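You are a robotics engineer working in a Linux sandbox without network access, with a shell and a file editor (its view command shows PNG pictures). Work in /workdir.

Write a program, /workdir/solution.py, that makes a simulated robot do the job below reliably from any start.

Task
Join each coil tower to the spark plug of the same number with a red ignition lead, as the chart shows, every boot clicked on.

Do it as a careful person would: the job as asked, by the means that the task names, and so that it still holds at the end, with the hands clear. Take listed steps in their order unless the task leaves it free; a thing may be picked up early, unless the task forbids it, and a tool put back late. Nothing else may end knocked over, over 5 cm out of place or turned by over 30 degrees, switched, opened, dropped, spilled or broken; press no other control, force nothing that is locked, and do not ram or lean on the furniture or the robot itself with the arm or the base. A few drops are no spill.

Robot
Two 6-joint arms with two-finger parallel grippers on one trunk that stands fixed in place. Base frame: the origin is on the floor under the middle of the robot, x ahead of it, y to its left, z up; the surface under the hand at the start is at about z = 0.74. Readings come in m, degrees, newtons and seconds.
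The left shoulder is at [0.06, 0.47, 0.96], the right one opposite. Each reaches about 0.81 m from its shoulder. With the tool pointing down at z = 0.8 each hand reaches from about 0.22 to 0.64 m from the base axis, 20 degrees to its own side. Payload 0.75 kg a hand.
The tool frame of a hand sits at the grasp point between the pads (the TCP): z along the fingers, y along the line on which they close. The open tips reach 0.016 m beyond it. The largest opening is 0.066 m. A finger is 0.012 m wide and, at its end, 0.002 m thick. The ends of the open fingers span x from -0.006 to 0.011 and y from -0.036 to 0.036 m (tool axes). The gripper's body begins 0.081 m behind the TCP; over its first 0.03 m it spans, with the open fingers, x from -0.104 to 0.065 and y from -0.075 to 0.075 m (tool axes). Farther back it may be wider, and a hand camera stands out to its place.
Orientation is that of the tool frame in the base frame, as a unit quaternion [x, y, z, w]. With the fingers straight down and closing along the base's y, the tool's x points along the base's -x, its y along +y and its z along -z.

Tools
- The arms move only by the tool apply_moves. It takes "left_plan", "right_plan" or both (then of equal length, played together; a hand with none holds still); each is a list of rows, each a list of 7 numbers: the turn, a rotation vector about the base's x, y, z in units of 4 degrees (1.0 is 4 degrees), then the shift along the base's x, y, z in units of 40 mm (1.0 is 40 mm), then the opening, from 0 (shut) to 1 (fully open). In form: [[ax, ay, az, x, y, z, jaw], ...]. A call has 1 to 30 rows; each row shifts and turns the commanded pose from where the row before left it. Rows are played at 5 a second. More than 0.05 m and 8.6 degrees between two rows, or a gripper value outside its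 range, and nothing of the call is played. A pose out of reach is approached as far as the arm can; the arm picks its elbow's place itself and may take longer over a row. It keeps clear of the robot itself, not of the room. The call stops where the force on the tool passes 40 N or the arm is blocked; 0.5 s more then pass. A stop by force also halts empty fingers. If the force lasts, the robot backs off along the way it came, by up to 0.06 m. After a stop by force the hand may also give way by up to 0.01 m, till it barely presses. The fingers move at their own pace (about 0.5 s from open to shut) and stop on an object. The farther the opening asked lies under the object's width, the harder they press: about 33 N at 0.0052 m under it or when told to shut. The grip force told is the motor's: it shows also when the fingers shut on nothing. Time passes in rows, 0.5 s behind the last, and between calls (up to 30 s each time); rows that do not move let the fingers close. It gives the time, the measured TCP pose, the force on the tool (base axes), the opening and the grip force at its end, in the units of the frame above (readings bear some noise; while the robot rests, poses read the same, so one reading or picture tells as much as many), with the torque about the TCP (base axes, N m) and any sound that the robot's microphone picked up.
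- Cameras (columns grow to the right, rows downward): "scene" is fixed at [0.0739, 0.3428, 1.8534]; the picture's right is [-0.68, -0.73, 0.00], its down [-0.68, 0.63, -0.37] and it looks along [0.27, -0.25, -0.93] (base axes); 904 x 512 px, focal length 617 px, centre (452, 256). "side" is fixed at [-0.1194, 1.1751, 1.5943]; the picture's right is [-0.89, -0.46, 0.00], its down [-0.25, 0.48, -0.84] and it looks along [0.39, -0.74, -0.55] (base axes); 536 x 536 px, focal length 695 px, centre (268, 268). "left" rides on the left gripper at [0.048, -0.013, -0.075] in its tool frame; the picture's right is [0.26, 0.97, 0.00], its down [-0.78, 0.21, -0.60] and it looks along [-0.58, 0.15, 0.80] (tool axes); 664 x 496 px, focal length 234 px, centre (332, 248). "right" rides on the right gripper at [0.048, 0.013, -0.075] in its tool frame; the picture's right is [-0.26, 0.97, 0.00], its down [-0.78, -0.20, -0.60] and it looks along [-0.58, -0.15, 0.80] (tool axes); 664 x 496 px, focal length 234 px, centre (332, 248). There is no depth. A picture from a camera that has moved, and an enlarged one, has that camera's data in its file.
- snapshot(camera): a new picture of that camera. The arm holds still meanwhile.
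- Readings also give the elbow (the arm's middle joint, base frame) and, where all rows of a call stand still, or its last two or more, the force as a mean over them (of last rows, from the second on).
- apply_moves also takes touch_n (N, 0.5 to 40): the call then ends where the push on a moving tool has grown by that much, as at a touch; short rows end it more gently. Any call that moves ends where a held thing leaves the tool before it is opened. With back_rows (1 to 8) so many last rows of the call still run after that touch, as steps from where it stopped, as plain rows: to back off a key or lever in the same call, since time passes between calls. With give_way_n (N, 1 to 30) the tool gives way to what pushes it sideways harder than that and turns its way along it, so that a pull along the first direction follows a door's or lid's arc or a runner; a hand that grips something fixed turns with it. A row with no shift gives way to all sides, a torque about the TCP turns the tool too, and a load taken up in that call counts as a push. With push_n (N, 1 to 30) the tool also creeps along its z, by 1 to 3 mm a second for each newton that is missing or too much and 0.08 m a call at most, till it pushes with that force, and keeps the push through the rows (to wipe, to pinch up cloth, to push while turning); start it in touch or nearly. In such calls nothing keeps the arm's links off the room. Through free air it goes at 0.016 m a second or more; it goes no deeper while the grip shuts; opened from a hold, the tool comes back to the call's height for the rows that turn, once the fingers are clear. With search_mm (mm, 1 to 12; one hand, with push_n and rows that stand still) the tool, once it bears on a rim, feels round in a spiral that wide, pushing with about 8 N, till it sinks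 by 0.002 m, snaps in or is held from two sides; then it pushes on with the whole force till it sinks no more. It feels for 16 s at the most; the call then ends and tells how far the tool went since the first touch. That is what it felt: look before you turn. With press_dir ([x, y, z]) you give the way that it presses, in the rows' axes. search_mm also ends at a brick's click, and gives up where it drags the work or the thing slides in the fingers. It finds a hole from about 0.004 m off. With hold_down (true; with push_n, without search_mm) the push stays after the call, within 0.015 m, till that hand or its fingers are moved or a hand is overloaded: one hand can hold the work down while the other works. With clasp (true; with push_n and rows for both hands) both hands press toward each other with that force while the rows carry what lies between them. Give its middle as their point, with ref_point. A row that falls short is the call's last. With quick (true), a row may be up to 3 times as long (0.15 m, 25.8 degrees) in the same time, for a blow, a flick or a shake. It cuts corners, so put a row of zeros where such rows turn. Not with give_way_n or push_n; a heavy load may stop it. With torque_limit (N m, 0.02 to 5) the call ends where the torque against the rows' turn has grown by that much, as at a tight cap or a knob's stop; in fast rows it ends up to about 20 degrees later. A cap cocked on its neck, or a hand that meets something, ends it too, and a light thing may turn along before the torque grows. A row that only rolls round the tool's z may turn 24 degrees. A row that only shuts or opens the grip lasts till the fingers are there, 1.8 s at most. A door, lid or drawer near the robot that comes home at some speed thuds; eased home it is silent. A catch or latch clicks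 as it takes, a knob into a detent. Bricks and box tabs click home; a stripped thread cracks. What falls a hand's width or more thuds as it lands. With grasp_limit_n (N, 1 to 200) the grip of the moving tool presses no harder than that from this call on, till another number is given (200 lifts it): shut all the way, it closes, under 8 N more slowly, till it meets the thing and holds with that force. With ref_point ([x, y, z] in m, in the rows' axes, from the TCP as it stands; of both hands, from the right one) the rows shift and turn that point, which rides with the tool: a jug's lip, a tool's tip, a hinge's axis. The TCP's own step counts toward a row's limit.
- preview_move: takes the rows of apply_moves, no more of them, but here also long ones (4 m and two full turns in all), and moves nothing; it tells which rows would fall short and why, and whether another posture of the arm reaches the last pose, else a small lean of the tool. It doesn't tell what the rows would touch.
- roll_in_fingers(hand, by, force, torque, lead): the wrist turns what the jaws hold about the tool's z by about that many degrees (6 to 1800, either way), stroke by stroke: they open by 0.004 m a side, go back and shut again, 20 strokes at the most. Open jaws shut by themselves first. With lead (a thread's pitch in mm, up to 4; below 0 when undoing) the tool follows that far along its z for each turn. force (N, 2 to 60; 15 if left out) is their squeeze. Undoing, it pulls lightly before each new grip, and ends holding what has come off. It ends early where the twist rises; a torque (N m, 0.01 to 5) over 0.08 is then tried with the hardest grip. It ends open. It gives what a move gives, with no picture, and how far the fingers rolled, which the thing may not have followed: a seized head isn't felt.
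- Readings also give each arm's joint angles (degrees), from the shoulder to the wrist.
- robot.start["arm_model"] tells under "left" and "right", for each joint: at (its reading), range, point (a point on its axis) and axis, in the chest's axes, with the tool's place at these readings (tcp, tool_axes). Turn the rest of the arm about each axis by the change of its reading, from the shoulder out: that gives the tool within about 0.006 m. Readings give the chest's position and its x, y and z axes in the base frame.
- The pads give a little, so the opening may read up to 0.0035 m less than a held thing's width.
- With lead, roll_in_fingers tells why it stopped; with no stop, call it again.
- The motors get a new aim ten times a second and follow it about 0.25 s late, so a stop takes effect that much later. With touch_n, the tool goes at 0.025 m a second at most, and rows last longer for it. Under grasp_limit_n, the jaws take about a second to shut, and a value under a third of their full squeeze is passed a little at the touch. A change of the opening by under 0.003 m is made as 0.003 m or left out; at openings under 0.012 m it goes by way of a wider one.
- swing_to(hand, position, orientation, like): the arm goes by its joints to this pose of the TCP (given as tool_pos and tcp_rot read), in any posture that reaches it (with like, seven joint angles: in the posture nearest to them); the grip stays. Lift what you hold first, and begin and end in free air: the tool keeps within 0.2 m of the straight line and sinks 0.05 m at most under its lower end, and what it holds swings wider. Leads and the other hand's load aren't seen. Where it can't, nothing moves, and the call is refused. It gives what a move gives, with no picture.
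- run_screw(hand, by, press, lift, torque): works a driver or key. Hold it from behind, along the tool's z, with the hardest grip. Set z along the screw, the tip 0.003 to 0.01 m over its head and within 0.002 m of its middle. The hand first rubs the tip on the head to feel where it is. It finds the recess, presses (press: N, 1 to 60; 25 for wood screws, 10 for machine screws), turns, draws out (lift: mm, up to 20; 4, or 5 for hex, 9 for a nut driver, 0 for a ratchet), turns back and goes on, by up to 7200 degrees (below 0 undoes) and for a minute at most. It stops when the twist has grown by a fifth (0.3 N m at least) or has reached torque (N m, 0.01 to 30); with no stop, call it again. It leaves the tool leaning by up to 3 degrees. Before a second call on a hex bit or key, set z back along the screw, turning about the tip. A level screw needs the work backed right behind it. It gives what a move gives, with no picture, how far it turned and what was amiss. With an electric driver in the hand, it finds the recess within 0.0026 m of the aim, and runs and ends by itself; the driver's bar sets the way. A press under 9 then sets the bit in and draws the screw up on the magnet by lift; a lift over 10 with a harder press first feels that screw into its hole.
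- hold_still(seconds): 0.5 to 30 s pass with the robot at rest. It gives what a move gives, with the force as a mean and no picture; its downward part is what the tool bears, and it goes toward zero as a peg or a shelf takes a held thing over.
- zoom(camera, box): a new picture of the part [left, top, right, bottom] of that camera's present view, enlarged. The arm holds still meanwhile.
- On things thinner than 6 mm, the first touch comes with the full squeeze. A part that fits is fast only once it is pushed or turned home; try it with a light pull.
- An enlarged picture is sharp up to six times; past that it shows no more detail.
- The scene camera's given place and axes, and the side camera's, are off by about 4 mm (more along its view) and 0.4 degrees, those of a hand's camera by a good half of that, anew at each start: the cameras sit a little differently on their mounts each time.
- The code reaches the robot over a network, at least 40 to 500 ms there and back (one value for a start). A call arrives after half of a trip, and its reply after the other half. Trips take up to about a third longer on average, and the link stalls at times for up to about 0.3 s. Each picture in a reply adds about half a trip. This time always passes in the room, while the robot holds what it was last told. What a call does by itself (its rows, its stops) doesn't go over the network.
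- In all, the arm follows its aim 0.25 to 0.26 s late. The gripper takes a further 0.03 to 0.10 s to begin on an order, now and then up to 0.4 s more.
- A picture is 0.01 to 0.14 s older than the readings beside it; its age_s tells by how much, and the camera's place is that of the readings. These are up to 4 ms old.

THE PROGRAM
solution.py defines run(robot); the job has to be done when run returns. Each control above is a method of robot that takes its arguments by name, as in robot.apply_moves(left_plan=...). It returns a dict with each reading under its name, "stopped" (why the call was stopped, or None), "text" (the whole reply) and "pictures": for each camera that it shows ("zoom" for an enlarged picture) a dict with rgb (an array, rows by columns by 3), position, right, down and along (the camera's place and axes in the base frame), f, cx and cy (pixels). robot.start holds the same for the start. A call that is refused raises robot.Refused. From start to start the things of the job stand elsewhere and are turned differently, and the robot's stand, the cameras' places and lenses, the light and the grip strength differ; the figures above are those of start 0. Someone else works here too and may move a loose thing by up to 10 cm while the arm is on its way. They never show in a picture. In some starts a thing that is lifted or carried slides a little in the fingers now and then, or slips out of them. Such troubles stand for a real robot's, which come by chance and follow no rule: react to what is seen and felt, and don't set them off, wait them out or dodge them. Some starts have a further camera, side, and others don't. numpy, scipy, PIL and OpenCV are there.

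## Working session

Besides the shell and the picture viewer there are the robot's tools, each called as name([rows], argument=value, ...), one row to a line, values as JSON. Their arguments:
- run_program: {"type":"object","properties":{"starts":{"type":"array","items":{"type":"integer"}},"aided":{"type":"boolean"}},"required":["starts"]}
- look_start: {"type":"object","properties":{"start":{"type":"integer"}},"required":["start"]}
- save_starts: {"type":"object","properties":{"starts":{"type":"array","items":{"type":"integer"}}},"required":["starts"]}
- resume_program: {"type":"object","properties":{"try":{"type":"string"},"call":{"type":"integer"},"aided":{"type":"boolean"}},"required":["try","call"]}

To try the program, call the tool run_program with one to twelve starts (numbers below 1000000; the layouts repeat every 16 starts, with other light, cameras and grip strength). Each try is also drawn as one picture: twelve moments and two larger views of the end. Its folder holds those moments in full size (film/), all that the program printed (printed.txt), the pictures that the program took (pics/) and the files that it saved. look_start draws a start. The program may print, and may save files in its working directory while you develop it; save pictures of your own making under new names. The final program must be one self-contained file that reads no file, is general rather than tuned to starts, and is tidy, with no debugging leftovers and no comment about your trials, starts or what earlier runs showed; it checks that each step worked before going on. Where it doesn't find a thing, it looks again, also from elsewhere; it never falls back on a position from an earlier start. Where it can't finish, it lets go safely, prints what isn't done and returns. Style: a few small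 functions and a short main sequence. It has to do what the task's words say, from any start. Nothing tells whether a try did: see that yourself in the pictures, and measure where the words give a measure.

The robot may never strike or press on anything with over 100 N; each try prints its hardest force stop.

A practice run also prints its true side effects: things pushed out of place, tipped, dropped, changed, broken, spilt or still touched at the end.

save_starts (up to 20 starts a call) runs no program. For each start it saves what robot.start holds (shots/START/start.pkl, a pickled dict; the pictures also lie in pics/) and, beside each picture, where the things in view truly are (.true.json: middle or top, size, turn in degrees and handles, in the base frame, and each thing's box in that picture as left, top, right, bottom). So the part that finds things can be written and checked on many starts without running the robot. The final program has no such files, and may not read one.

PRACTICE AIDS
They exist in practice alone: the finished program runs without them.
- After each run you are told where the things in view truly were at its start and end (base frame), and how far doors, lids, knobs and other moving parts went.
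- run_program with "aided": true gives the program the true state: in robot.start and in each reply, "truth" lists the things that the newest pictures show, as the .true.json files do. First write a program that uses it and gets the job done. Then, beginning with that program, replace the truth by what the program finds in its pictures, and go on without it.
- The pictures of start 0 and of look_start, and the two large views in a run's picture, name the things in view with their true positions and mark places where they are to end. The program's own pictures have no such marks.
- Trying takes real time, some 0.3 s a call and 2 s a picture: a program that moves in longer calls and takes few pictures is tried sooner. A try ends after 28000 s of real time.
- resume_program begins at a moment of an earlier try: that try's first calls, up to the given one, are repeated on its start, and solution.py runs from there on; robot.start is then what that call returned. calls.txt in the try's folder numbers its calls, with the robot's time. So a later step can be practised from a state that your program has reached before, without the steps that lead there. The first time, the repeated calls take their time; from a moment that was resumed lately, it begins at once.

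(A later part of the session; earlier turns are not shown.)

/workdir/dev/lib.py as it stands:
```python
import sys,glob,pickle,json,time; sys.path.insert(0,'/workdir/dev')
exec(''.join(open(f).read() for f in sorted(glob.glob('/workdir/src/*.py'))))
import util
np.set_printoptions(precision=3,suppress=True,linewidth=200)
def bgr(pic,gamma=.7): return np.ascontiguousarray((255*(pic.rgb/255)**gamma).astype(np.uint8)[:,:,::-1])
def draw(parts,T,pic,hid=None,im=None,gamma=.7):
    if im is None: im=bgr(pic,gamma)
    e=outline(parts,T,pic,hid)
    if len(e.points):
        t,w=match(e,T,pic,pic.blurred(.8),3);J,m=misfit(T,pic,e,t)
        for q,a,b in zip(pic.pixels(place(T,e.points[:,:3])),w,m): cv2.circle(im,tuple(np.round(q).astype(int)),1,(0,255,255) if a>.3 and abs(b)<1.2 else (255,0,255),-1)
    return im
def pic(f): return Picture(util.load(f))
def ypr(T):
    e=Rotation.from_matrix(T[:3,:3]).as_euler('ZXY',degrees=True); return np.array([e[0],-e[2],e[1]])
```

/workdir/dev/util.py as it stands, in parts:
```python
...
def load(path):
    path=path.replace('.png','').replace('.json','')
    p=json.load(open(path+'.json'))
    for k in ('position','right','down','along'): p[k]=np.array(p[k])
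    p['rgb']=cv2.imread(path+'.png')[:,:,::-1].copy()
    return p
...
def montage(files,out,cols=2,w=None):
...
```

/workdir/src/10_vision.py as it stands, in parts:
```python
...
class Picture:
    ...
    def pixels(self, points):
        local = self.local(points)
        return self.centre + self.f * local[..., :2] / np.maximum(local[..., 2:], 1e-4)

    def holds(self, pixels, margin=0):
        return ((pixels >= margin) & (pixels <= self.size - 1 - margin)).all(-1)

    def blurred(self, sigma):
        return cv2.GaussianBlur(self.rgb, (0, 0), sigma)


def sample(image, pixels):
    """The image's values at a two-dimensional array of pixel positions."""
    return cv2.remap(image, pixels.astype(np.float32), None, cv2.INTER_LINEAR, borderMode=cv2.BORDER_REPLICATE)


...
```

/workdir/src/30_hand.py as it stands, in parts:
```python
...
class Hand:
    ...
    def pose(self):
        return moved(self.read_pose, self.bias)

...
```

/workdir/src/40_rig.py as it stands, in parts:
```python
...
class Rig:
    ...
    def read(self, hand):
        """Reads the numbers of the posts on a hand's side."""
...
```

run_program(starts=[20,21,22,25,26], aided=true)

```text
start 20: the program ran to its end; ended at 8 s after 7 calls; force stops 0; side effects: none; picture: runs/013_start20/film.png
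truly, at the start (base frame, m): red ignition lead middle [0.46, 0.42, 0.744]; grey coil boot middle [0.608, 0.451, 0.75], turned -90.0 degrees; black plug boot middle [0.6, 0.387, 0.749], turned -91.0 degrees; red ignition lead middle [0.383, 0.297, 0.744]; grey coil boot middle [0.517, 0.367, 0.75], turned -74.0 degrees; black plug boot middle [0.527, 0.305, 0.749], turned -73.0 degrees; red ignition lead middle [0.454, -0.195, 0.744]; grey coil boot middle [0.608, -0.216, 0.75], turned -129.0 degrees; black plug boot middle [0.562, -0.261, 0.749], turned -129.0 degrees; red ignition lead middle [0.305, -0.369, 0.744]; grey coil boot middle [0.456, -0.364, 0.75], turned -100.0 degrees; black plug boot middle [0.438, -0.425, 0.749], turned -100.0 degrees
truly, at the end (base frame, m): red ignition lead middle [0.46, 0.42, 0.744]; grey coil boot middle [0.608, 0.451, 0.75], turned -90.0 degrees; black plug boot middle [0.6, 0.387, 0.749], turned -91.0 degrees; red ignition lead middle [0.383, 0.297, 0.744]; grey coil boot middle [0.517, 0.367, 0.75], turned -74.0 degrees; black plug boot middle [0.527, 0.305, 0.749], turned -73.0 degrees; red ignition lead middle [0.454, -0.195, 0.744]; grey coil boot middle [0.608, -0.216, 0.75], turned -129.0 degrees; black plug boot middle [0.562, -0.261, 0.749], turned -129.0 degrees; red ignition lead middle [0.305, -0.369, 0.744]; grey coil boot middle [0.456, -0.364, 0.75], turned -100.0 degrees; black plug boot middle [0.438, -0.425, 0.749], turned -100.0 degrees

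start 21: the program ran to its end; ended at 8 s after 7 calls; force stops 0; side effects: none; picture: runs/013_start21/film.png
truly, at the start (base frame, m): red ignition lead middle [0.413, 0.435, 0.744]; grey coil boot middle [0.564, 0.432, 0.75], turned -103.0 degrees; black plug boot middle [0.542, 0.371, 0.749], turned -103.0 degrees; red ignition lead middle [0.366, 0.206, 0.744]; grey coil boot middle [0.477, 0.309, 0.75], turned -59.0 degrees; black plug boot middle [0.503, 0.25, 0.749], turned -59.0 degrees; red ignition lead middle [0.416, -0.349, 0.744]; grey coil boot middle [0.56, -0.304, 0.75], turned -84.0 degrees; black plug boot middle [0.559, -0.368, 0.749], turned -84.0 degrees; red ignition lead middle [0.374, -0.503, 0.744]; grey coil boot middle [0.502, -0.423, 0.75], turned -69.0 degrees; black plug boot middle [0.517, -0.485, 0.749], turned -69.0 degrees
truly, at the end (base frame, m): red ignition lead middle [0.413, 0.435, 0.744]; grey coil boot middle [0.564, 0.432, 0.75], turned -103.0 degrees; black plug boot middle [0.542, 0.371, 0.749], turned -103.0 degrees; red ignition lead middle [0.366, 0.206, 0.744]; grey coil boot middle [0.477, 0.309, 0.75], turned -59.0 degrees; black plug boot middle [0.503, 0.25, 0.749], turned -59.0 degrees; red ignition lead middle [0.416, -0.349, 0.744]; grey coil boot middle [0.56, -0.304, 0.75], turned -84.0 degrees; black plug boot middle [0.559, -0.368, 0.749], turned -84.0 degrees; red ignition lead middle [0.374, -0.503, 0.744]; grey coil boot middle [0.502, -0.423, 0.75], turned -69.0 degrees; black plug boot middle [0.517, -0.485, 0.749], turned -69.0 degrees

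start 22: the program ran to its end; ended at 7 s after 7 calls; force stops 0; side effects: none; picture: runs/013_start22/film.png
truly, at the start (base frame, m): red ignition lead middle [0.325, 0.327, 0.746]; grey coil boot middle [0.464, 0.382, 0.75], turned -80.0 degrees; black plug boot middle [0.469, 0.325, 0.75], turned -78.0 degrees; red ignition lead middle [0.321, 0.257, 0.746]; grey coil boot middle [0.458, 0.196, 0.75], turned -125.0 degrees; black plug boot middle [0.421, 0.155, 0.749], turned -123.0 degrees; red ignition lead middle [0.335, -0.278, 0.744]; grey coil boot middle [0.485, -0.263, 0.75], turned -96.0 degrees; black plug boot middle [0.471, -0.326, 0.749], turned -96.0 degrees; red ignition lead middle [0.349, -0.5, 0.744]; grey coil boot middle [0.482, -0.426, 0.75], turned -72.0 degrees; black plug boot middle [0.493, -0.489, 0.749], turned -72.0 degrees
truly, at the end (base frame, m): red ignition lead middle [0.325, 0.327, 0.746]; grey coil boot middle [0.464, 0.382, 0.75], turned -80.0 degrees; black plug boot middle [0.469, 0.325, 0.75], turned -78.0 degrees; red ignition lead middle [0.321, 0.257, 0.746]; grey coil boot middle [0.458, 0.196, 0.75], turned -125.0 degrees; black plug boot middle [0.421, 0.155, 0.749], turned -123.0 degrees; red ignition lead middle [0.335, -0.278, 0.744]; grey coil boot middle [0.485, -0.263, 0.75], turned -96.0 degrees; black plug boot middle [0.471, -0.326, 0.749], turned -96.0 degrees; red ignition lead middle [0.349, -0.5, 0.744]; grey coil boot middle [0.482, -0.426, 0.75], turned -72.0 degrees; black plug boot middle [0.493, -0.489, 0.749], turned -72.0 degrees

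start 25: the program ran to its end; ended at 8 s after 7 calls; force stops 0; side effects: none; picture: runs/013_start25/film.png
truly, at the start (base frame, m): red ignition lead middle [0.489, 0.309, 0.744]; grey coil boot middle [0.613, 0.388, 0.75], turned -62.0 degrees; black plug boot middle [0.636, 0.328, 0.749], turned -62.0 degrees; red ignition lead middle [0.38, 0.179, 0.744]; grey coil boot middle [0.505, 0.264, 0.75], turned -67.0 degrees; black plug boot middle [0.522, 0.202, 0.749], turned -67.0 degrees; red ignition lead middle [0.299, -0.326, 0.744]; grey coil boot middle [0.415, -0.228, 0.75], turned -62.0 degrees; black plug boot middle [0.438, -0.289, 0.749], turned -62.0 degrees; red ignition lead middle [0.424, -0.413, 0.744]; grey coil boot middle [0.567, -0.364, 0.75], turned -83.0 degrees; black plug boot middle [0.567, -0.429, 0.749], turned -83.0 degrees
truly, at the end (base frame, m): red ignition lead middle [0.489, 0.309, 0.744]; grey coil boot middle [0.613, 0.388, 0.75], turned -62.0 degrees; black plug boot middle [0.636, 0.328, 0.749], turned -62.0 degrees; red ignition lead middle [0.38, 0.179, 0.744]; grey coil boot middle [0.505, 0.264, 0.75], turned -67.0 degrees; black plug boot middle [0.522, 0.202, 0.749], turned -67.0 degrees; red ignition lead middle [0.299, -0.326, 0.744]; grey coil boot middle [0.415, -0.228, 0.75], turned -62.0 degrees; black plug boot middle [0.438, -0.289, 0.749], turned -62.0 degrees; red ignition lead middle [0.424, -0.413, 0.744]; grey coil boot middle [0.567, -0.364, 0.75], turned -83.0 degrees; black plug boot middle [0.567, -0.429, 0.749], turned -83.0 degrees

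start 26: the program ran to its end; ended at 7 s after 7 calls; force stops 0; side effects: none; picture: runs/013_start26/film.png
truly, at the start (base frame, m): red ignition lead middle [0.429, 0.337, 0.744]; grey coil boot middle [0.567, 0.4, 0.75], turned -77.0 degrees; black plug boot middle [0.573, 0.336, 0.749], turned -77.0 degrees; red ignition lead middle [0.298, 0.11, 0.744]; grey coil boot middle [0.419, 0.201, 0.75], turned -65.0 degrees; black plug boot middle [0.439, 0.139, 0.749], turned -65.0 degrees; red ignition lead middle [0.338, -0.143, 0.746]; grey coil boot middle [0.487, -0.168, 0.75], turned -112.0 degrees; black plug boot middle [0.452, -0.238, 0.75], turned -118.0 degrees; red ignition lead middle [0.45, -0.243, 0.744]; grey coil boot middle [0.596, -0.286, 0.75], turned -118.0 degrees; black plug boot middle [0.559, -0.339, 0.749], turned -118.0 degrees
truly, at the end (base frame, m): red ignition lead middle [0.429, 0.337, 0.744]; grey coil boot middle [0.567, 0.4, 0.75], turned -77.0 degrees; black plug boot middle [0.573, 0.336, 0.749], turned -77.0 degrees; red ignition lead middle [0.298, 0.11, 0.744]; grey coil boot middle [0.419, 0.201, 0.75], turned -65.0 degrees; black plug boot middle [0.439, 0.139, 0.749], turned -65.0 degrees; red ignition lead middle [0.338, -0.143, 0.746]; grey coil boot middle [0.487, -0.168, 0.75], turned -112.0 degrees; black plug boot middle [0.452, -0.238, 0.75], turned -118.0 degrees; red ignition lead middle [0.45, -0.243, 0.744]; grey coil boot middle [0.596, -0.286, 0.75], turned -118.0 degrees; black plug boot middle [0.559, -0.339, 0.749], turned -118.0 degrees
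```

```bash
cd /workdir && cat > dev/t6.py <<'EOF'
exec(open('/workdir/dev/lib.py').read())
def top(run, res=1.5e-3, x=(.12,.86), y=(-.72,.72), z=.747):
    fs=sorted(glob.glob(run+'/pics/*_zoom.json'))[:4]
    X,Y=np.meshgrid(np.arange(x[1],x[0],-res),np.arange(y[1],y[0],-res),indexing='ij')
    P=np.stack([X,Y,np.full_like(X,z)],-1); out=np.zeros(X.shape+(3,),np.float32)
    for f in fs:
        p=pic(f); px=p.pixels(P); m=p.holds(px,-1); out[m]=sample(p.rgb,px)[m]
    return out
if __name__=='__main__':
    runs=sorted(glob.glob('runs/012_start1[678]')+glob.glob('runs/013_*'))
    ims=[np.ascontiguousarray(top(r)[:,:,::-1]).astype(np.uint8) for r in runs]
    util.montage(ims,'pics/tops.png',2)
    print(ims[0].shape)
EOF
python3 dev/t6.py
```

```text
(494, 960, 3)
```

View /workdir/pics/tops.png

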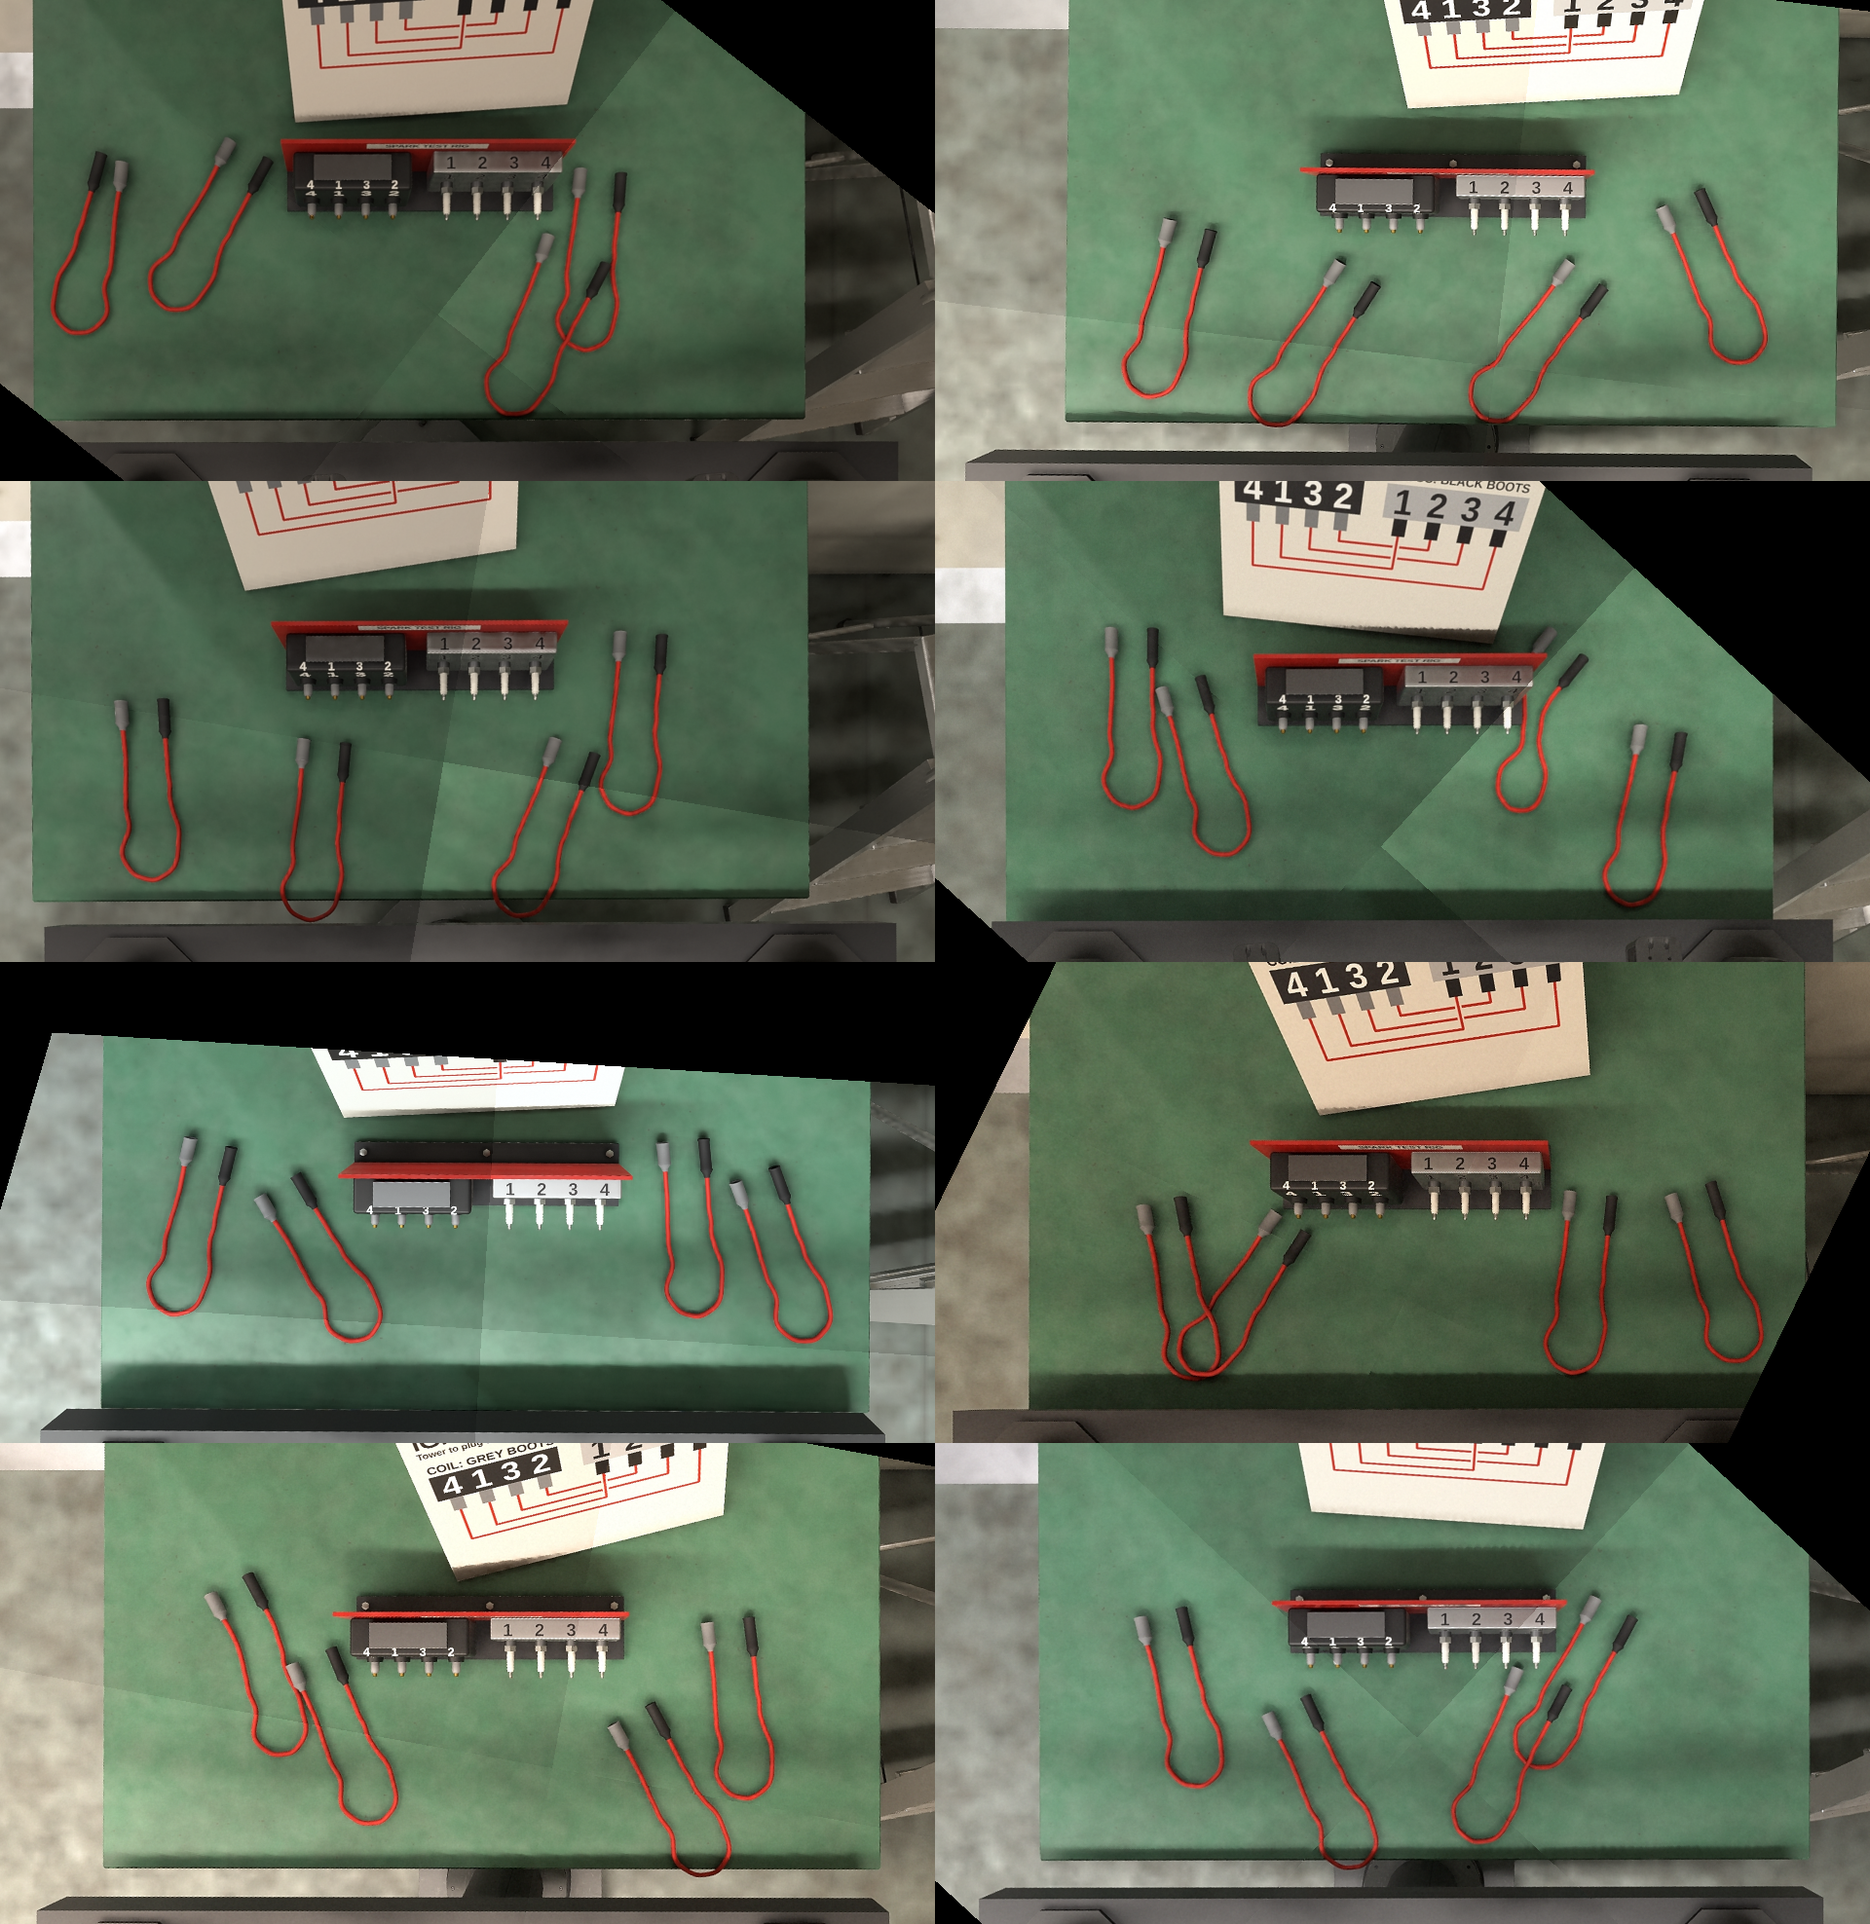

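```bash
cd /workdir && python3 -c "
import json
for s in (4,):
    t=json.load(open(f'shots/{s}/pics/000_scene.true.json'))
    print(json.dumps(t)[:1800])
"; ls shots/4/pics; cat dev/t3.py; python3 - <<'EOF'
import sys; sys.path.insert(0,'/workdir/dev')
import util,glob
fs=[f for s in range(16) for f in glob.glob(f'/workdir/shots/{s}/pics/000_side.png')]
print(fs)
util.montage(fs[:6],'/workdir/pics/m.png',3,600)
EOF
```

```text
{"time_s": 0.0, "things": [{"name": "red ignition lead", "centre": [0.46, 0.42, 0.744], "corners": [[0.588, 0.451, 0.749], [0.37, 0.452, 0.743], [0.367, 0.393, 0.743], [0.572, 0.388, 0.749]], "top_z": 0.749, "box": [544, 133, 633, 202]}, {"name": "grey coil boot", "centre": [0.608, 0.451, 0.75], "size": [0.019, 0.019, 0.044], "yaw": -90.0, "tilt": 90, "foot_top_z": [0.74, 0.759], "box": [631, 184, 649, 199]}, {"name": "black plug boot", "centre": [0.6, 0.387, 0.749], "size": [0.018, 0.018, 0.06], "yaw": -91.0, "tilt": 90, "foot_top_z": [0.74, 0.758], "box": [610, 200, 634, 219]}, {"name": "red ignition lead", "centre": [0.383, 0.297, 0.744], "corners": [[0.501, 0.297, 0.749], [0.498, 0.362, 0.749], [0.288, 0.301, 0.743], [0.303, 0.244, 0.743]], "top_z": 0.749, "box": [487, 157, 581, 213]}, {"name": "grey coil boot", "centre": [0.517, 0.367, 0.75], "size": [0.019, 0.019, 0.044], "yaw": -74.0, "tilt": 90, "foot_top_z": [0.74, 0.759], "box": [580, 189, 599, 201]}, {"name": "black plug boot", "centre": [0.527, 0.305, 0.749], "size": [0.018, 0.018, 0.06], "yaw": -73.0, "tilt": 90, "foot_top_z": [0.74, 0.758], "box": [565, 210, 591, 224]}, {"name": "red ignition lead", "centre": [0.454, -0.195, 0.744], "corners": [[0.593, -0.204, 0.749], [0.363, -0.157, 0.743], [0.353, -0.2, 0.743], [0.54, -0.243, 0.749]], "top_z": 0.749, "box": [387, 322, 469, 402]},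 {"name": "grey coil boot", "centre": [0.608, -0.216, 0.75], "size": [0.019, 0.019, 0.044], "yaw": -129.0, "tilt": 90, "foot_top_z": [0.74, 0.759], "box": [465, 402, 477, 423]}, {"name": "black plug boot", "centre": [0.562, -0.261, 0.749], "size": [0.018, 0.018, 0.06], "yaw": -129.0, "tilt": 90, "foot_top_z": [0.74, 0.758], "box": [436, 401, 448, 429]}, {"name": "red ignition lead", "centre": [0.305, -0.369, 0.744], "corners": [[
000_left.json
000_left.png
000_left.true.json
000_right.json
000_right.png
000_right.true.json
000_scene.json
000_scene.png
000_scene.true.json
000_side.json
000_side.png
000_side.true.json
from lib import *
rigs=pickle.load(open('rigs.pkl','rb'))
def truth(i):
    seen={}
    for f in glob.glob(f'/workdir/shots/{i}/pics/*.true.json'):
        for t in json.load(open(f))['things']: seen[t['name'],tuple(t['centre'])]=t
    return list(seen.values())
def pts(x,y,z): return np.array(list(product(*[np.linspace(a,b,int((b-a)/8)+2) for a,b in(x,y,z)])))*MM
G=np.r_[pts((-22,22),(-75,75),(-100,-68)),pts((-104,-55),(-23,23),(-150,-98)),pts((-22,25),(-44,44),(-68,-45)),pts((-12,14),(-33,33),(-45,-15)),pts((-2,8),(-22,22),(-15,14))]
B=np.array([[(24.5,110),(-204.4,204.4),(-60,-41.4)],[(84,90.2),(-204.4,204.4),(-50,71.4)],[(52,84),(-194.6,-10),(-50,46)],[(28,84),(20,189.6),(-50,50)],[(-2,52),(-176,171),(-6,6)]])*MM
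def clear(T,rig):
    P=place(inv(rig)@T,G);d=np.maximum(B[:,None,:,0]-P,P-B[:,None,:,1]);return np.where(d.max(2)>0,norm(np.maximum(d,0),axis=2),d.max(2)).min()
for i in range(16):
    th=truth(i);ch=[t for t in th if 'chart' in t['name']]
    print(i,rigs[i][:2,3],[(t['centre'],t.get('size'),t.get('yaw')) for t in ch])
    for t in th:
        if 'boot' not in t['name']: continue
        k=GREY if 'grey' in t['name'] else BLACK;yaw=(t['yaw']+180)%180-90;c=np.array(t['centre']);s=np.sign(c[1]-rigs[i][1,3])
        out=[]
        for back,pitch,roll in[(0,22,0),(0,22,-s*12),(0,35,0),(.06,22,0)]:
            T=tool_pose(c+[0,0,.009],yaw,pitch,roll);T[:3,3]-=heading(yaw)[:,0]*(back+.005)
            out.append((round(clear(T,rigs[i])*1000),round(norm(place(T,[0,0,-.2])-[.06,s*.47,.96]),2)))
        if out[0][0]<15 or out[0][1]>.56 or abs(t['tilt']-90)>3: print('    ',k.name,c,'yaw',yaw,'tilt',t['tilt'],[(a,float(b)) for a,b in out])
['/workdir/shots/0/pics/000_side.png', '/workdir/shots/1/pics/000_side.png', '/workdir/shots/2/pics/000_side.png', '/workdir/shots/3/pics/000_side.png', '/workdir/shots/4/pics/000_side.png', '/workdir/shots/5/pics/000_side.png', '/workdir/shots/6/pics/000_side.png', '/workdir/shots/7/pics/000_side.png', '/workdir/shots/8/pics/000_side.png', '/workdir/shots/9/pics/000_side.png', '/workdir/shots/10/pics/000_side.png', '/workdir/shots/11/pics/000_side.png', '/workdir/shots/12/pics/000_side.png', '/workdir/shots/13/pics/000_side.png', '/workdir/shots/14/pics/000_side.png', '/workdir/shots/15/pics/000_side.png']
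```

View /workdir/pics/m.png

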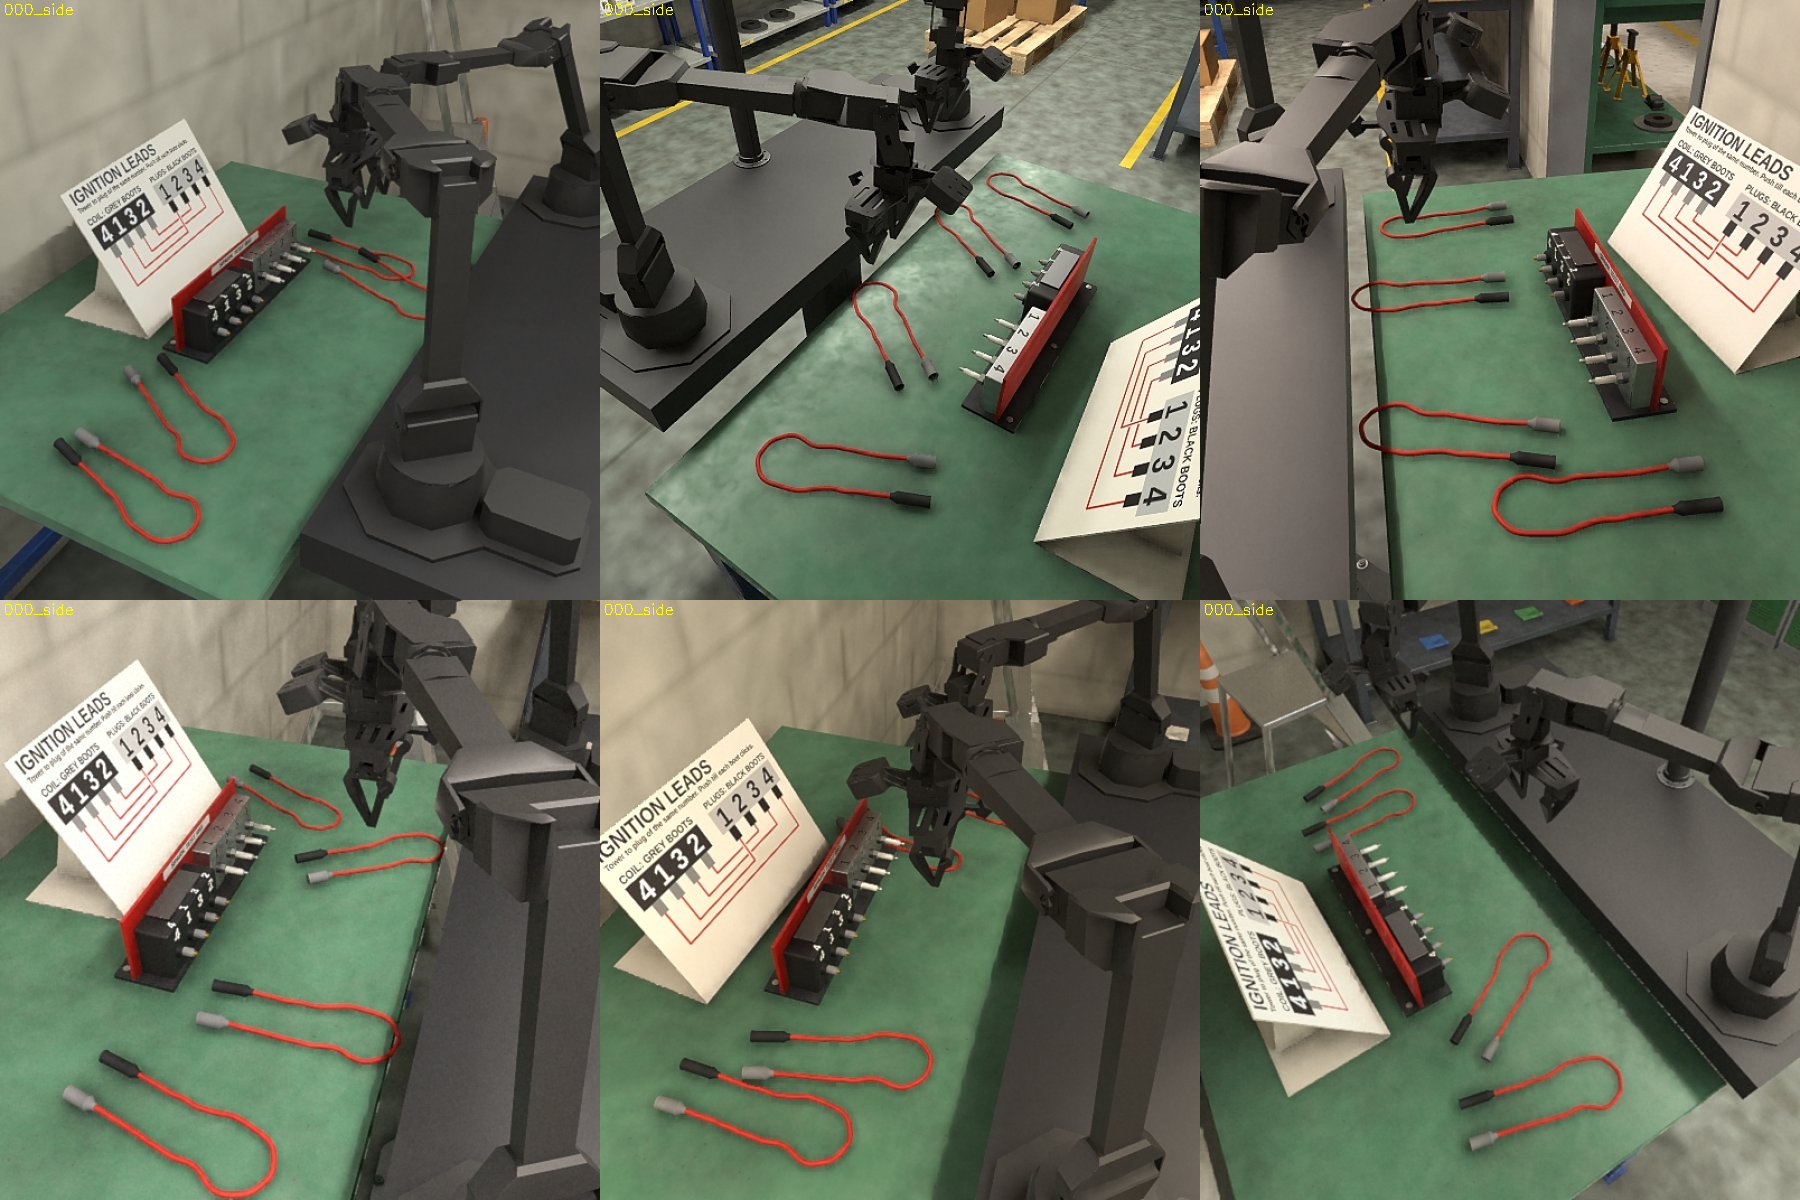

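```bash
cd /workdir && cat > dev/t7.py <<'EOF'
exec(open('/workdir/dev/lib.py').read())
for s in range(16):
    p=pic(f'shots/{s}/pics/000_scene.png'); th=json.load(open(f'shots/{s}/pics/000_scene.true.json'))['things']
    im=p.blurred(.6); h=(im[...,1]-im[...,0])/(im[...,1]+im[...,0]+10); b=im.mean(-1)
    X,Y=np.meshgrid(np.arange(.25,.62,.004),np.arange(-.45,.45,.004)); px=p.pixels(np.stack([X,Y,0*X+.745],-1))
    H,B=sample(h,px),sample(b,px); m=H>.08
    out=f'{s:2d} f{p.f:.0f} {p.size} cam{p.pose[:3,3]} table h {np.percentile(H[m],[2,50,98])} b {np.percentile(B[m],[2,50,98]).round()} red {np.percentile(H,.7):.2f}'
    for k in ('grey','black'):
        v=[]
        for t in th:
            if t['name'].startswith(k):
                q=p.pixels(t['centre']); x,y=np.round(q).astype(int); hh=h[y-5:y+6,x-5:x+6]; hb=cv2.blur(h,(3,3))[y-5:y+6,x-5:x+6]
                j=np.unravel_index(np.abs(hb).argmin(),hb.shape); v.append((h[y,x],b[y,x]/np.median(B[m])))
        out+=f' {k} {np.median(v,0).round(2)}'
    print(out)
EOF
python3 dev/t7.py
```

```text
 0 f617 [904 512] cam[0.074 0.343 1.853] table h [0.095 0.146 0.167] b [ 67. 112. 129.] red -0.44 grey [-0.01  1.04] black [-0.02  0.37]
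 1 f703 [904 512] cam[ 0.102 -0.075  2.22 ] table h [0.103 0.164 0.184] b [ 57.  92. 104.] red -0.42 grey [-0.    0.65] black [0.01 0.4 ]
 2 f516 [904 512] cam[ 0.212 -0.006  1.907] table h [0.093 0.134 0.157] b [57. 82. 99.] red -0.41 grey [0.12 0.72] black [0.12 0.75]
 3 f468 [904 512] cam[0.175 0.27  1.853] table h [0.089 0.13  0.151] b [ 74. 109. 129.] red -0.41 grey [-0.02  0.99] black [0.04 0.4 ]
 4 f500 [904 512] cam[ 0.483 -0.131  1.921] table h [0.086 0.125 0.149] b [ 30.  86. 112.] red -0.46 grey [0.05 0.67] black [0.09 0.63]
 5 f597 [904 512] cam[ 0.126 -0.004  1.918] table h [0.091 0.133 0.154] b [ 55.  94. 105.] red -0.56 grey [-0.03  1.04] black [-0.04  0.43]
 6 f569 [904 512] cam[0.471 0.031 1.899] table h [0.089 0.132 0.155] b [ 41.  94. 119.] red -0.48 grey [-0.03  1.18] black [-0.03  0.45]
 7 f703 [904 512] cam[0.117 0.284 2.19 ] table h [0.087 0.139 0.162] b [ 49.  97. 113.] red -0.53 grey [0.05 1.01] black [0.09 0.6 ]
 8 f556 [904 512] cam[ 0.165 -0.139  1.892] table h [0.097 0.164 0.187] b [ 47.  89. 105.] red -0.42 grey [0.03 0.83] black [0.02 0.48]
 9 f524 [904 512] cam[ 0.218 -0.219  1.891] table h [0.096 0.165 0.193] b [31. 63. 75.] red -0.45 grey [-0.    1.14] black [-0.01  0.4 ]
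10 f504 [904 512] cam[ 0.274 -0.286  1.844] table h [0.096 0.153 0.176] b [ 43.  88. 109.] red -0.43 grey [0.03 1.09] black [0.06 0.44]
11 f530 [904 512] cam[0.197 0.31  1.834] table h [0.099 0.162 0.187] b [ 63. 112. 129.] red -0.42 grey [0.05 0.81] black [0.12 0.5 ]
12 f505 [904 512] cam[0.512 0.139 1.901] table h [0.087 0.125 0.152] b [ 69. 104. 128.] red -0.46 grey [-0.03  1.04] black [-0.04  0.4 ]
13 f542 [904 512] cam[ 0.264 -0.232  1.974] table h [0.1   0.145 0.168] b [ 52.  86. 105.] red -0.46 grey [-0.01  0.97] black [-0.01  0.33]
14 f521 [904 512] cam[ 0.271 -0.296  1.841] table h [0.098 0.137 0.158] b [ 55.  87. 101.] red -0.48 grey [0.08 1.03] black [0.11 0.79]
15 f703 [904 512] cam[-0.084 -0.064  2.149] table h [0.098 0.155 0.178] b [ 70. 105. 119.] red -0.45 grey [-0.01  0.63] black [0.04 0.53]
```

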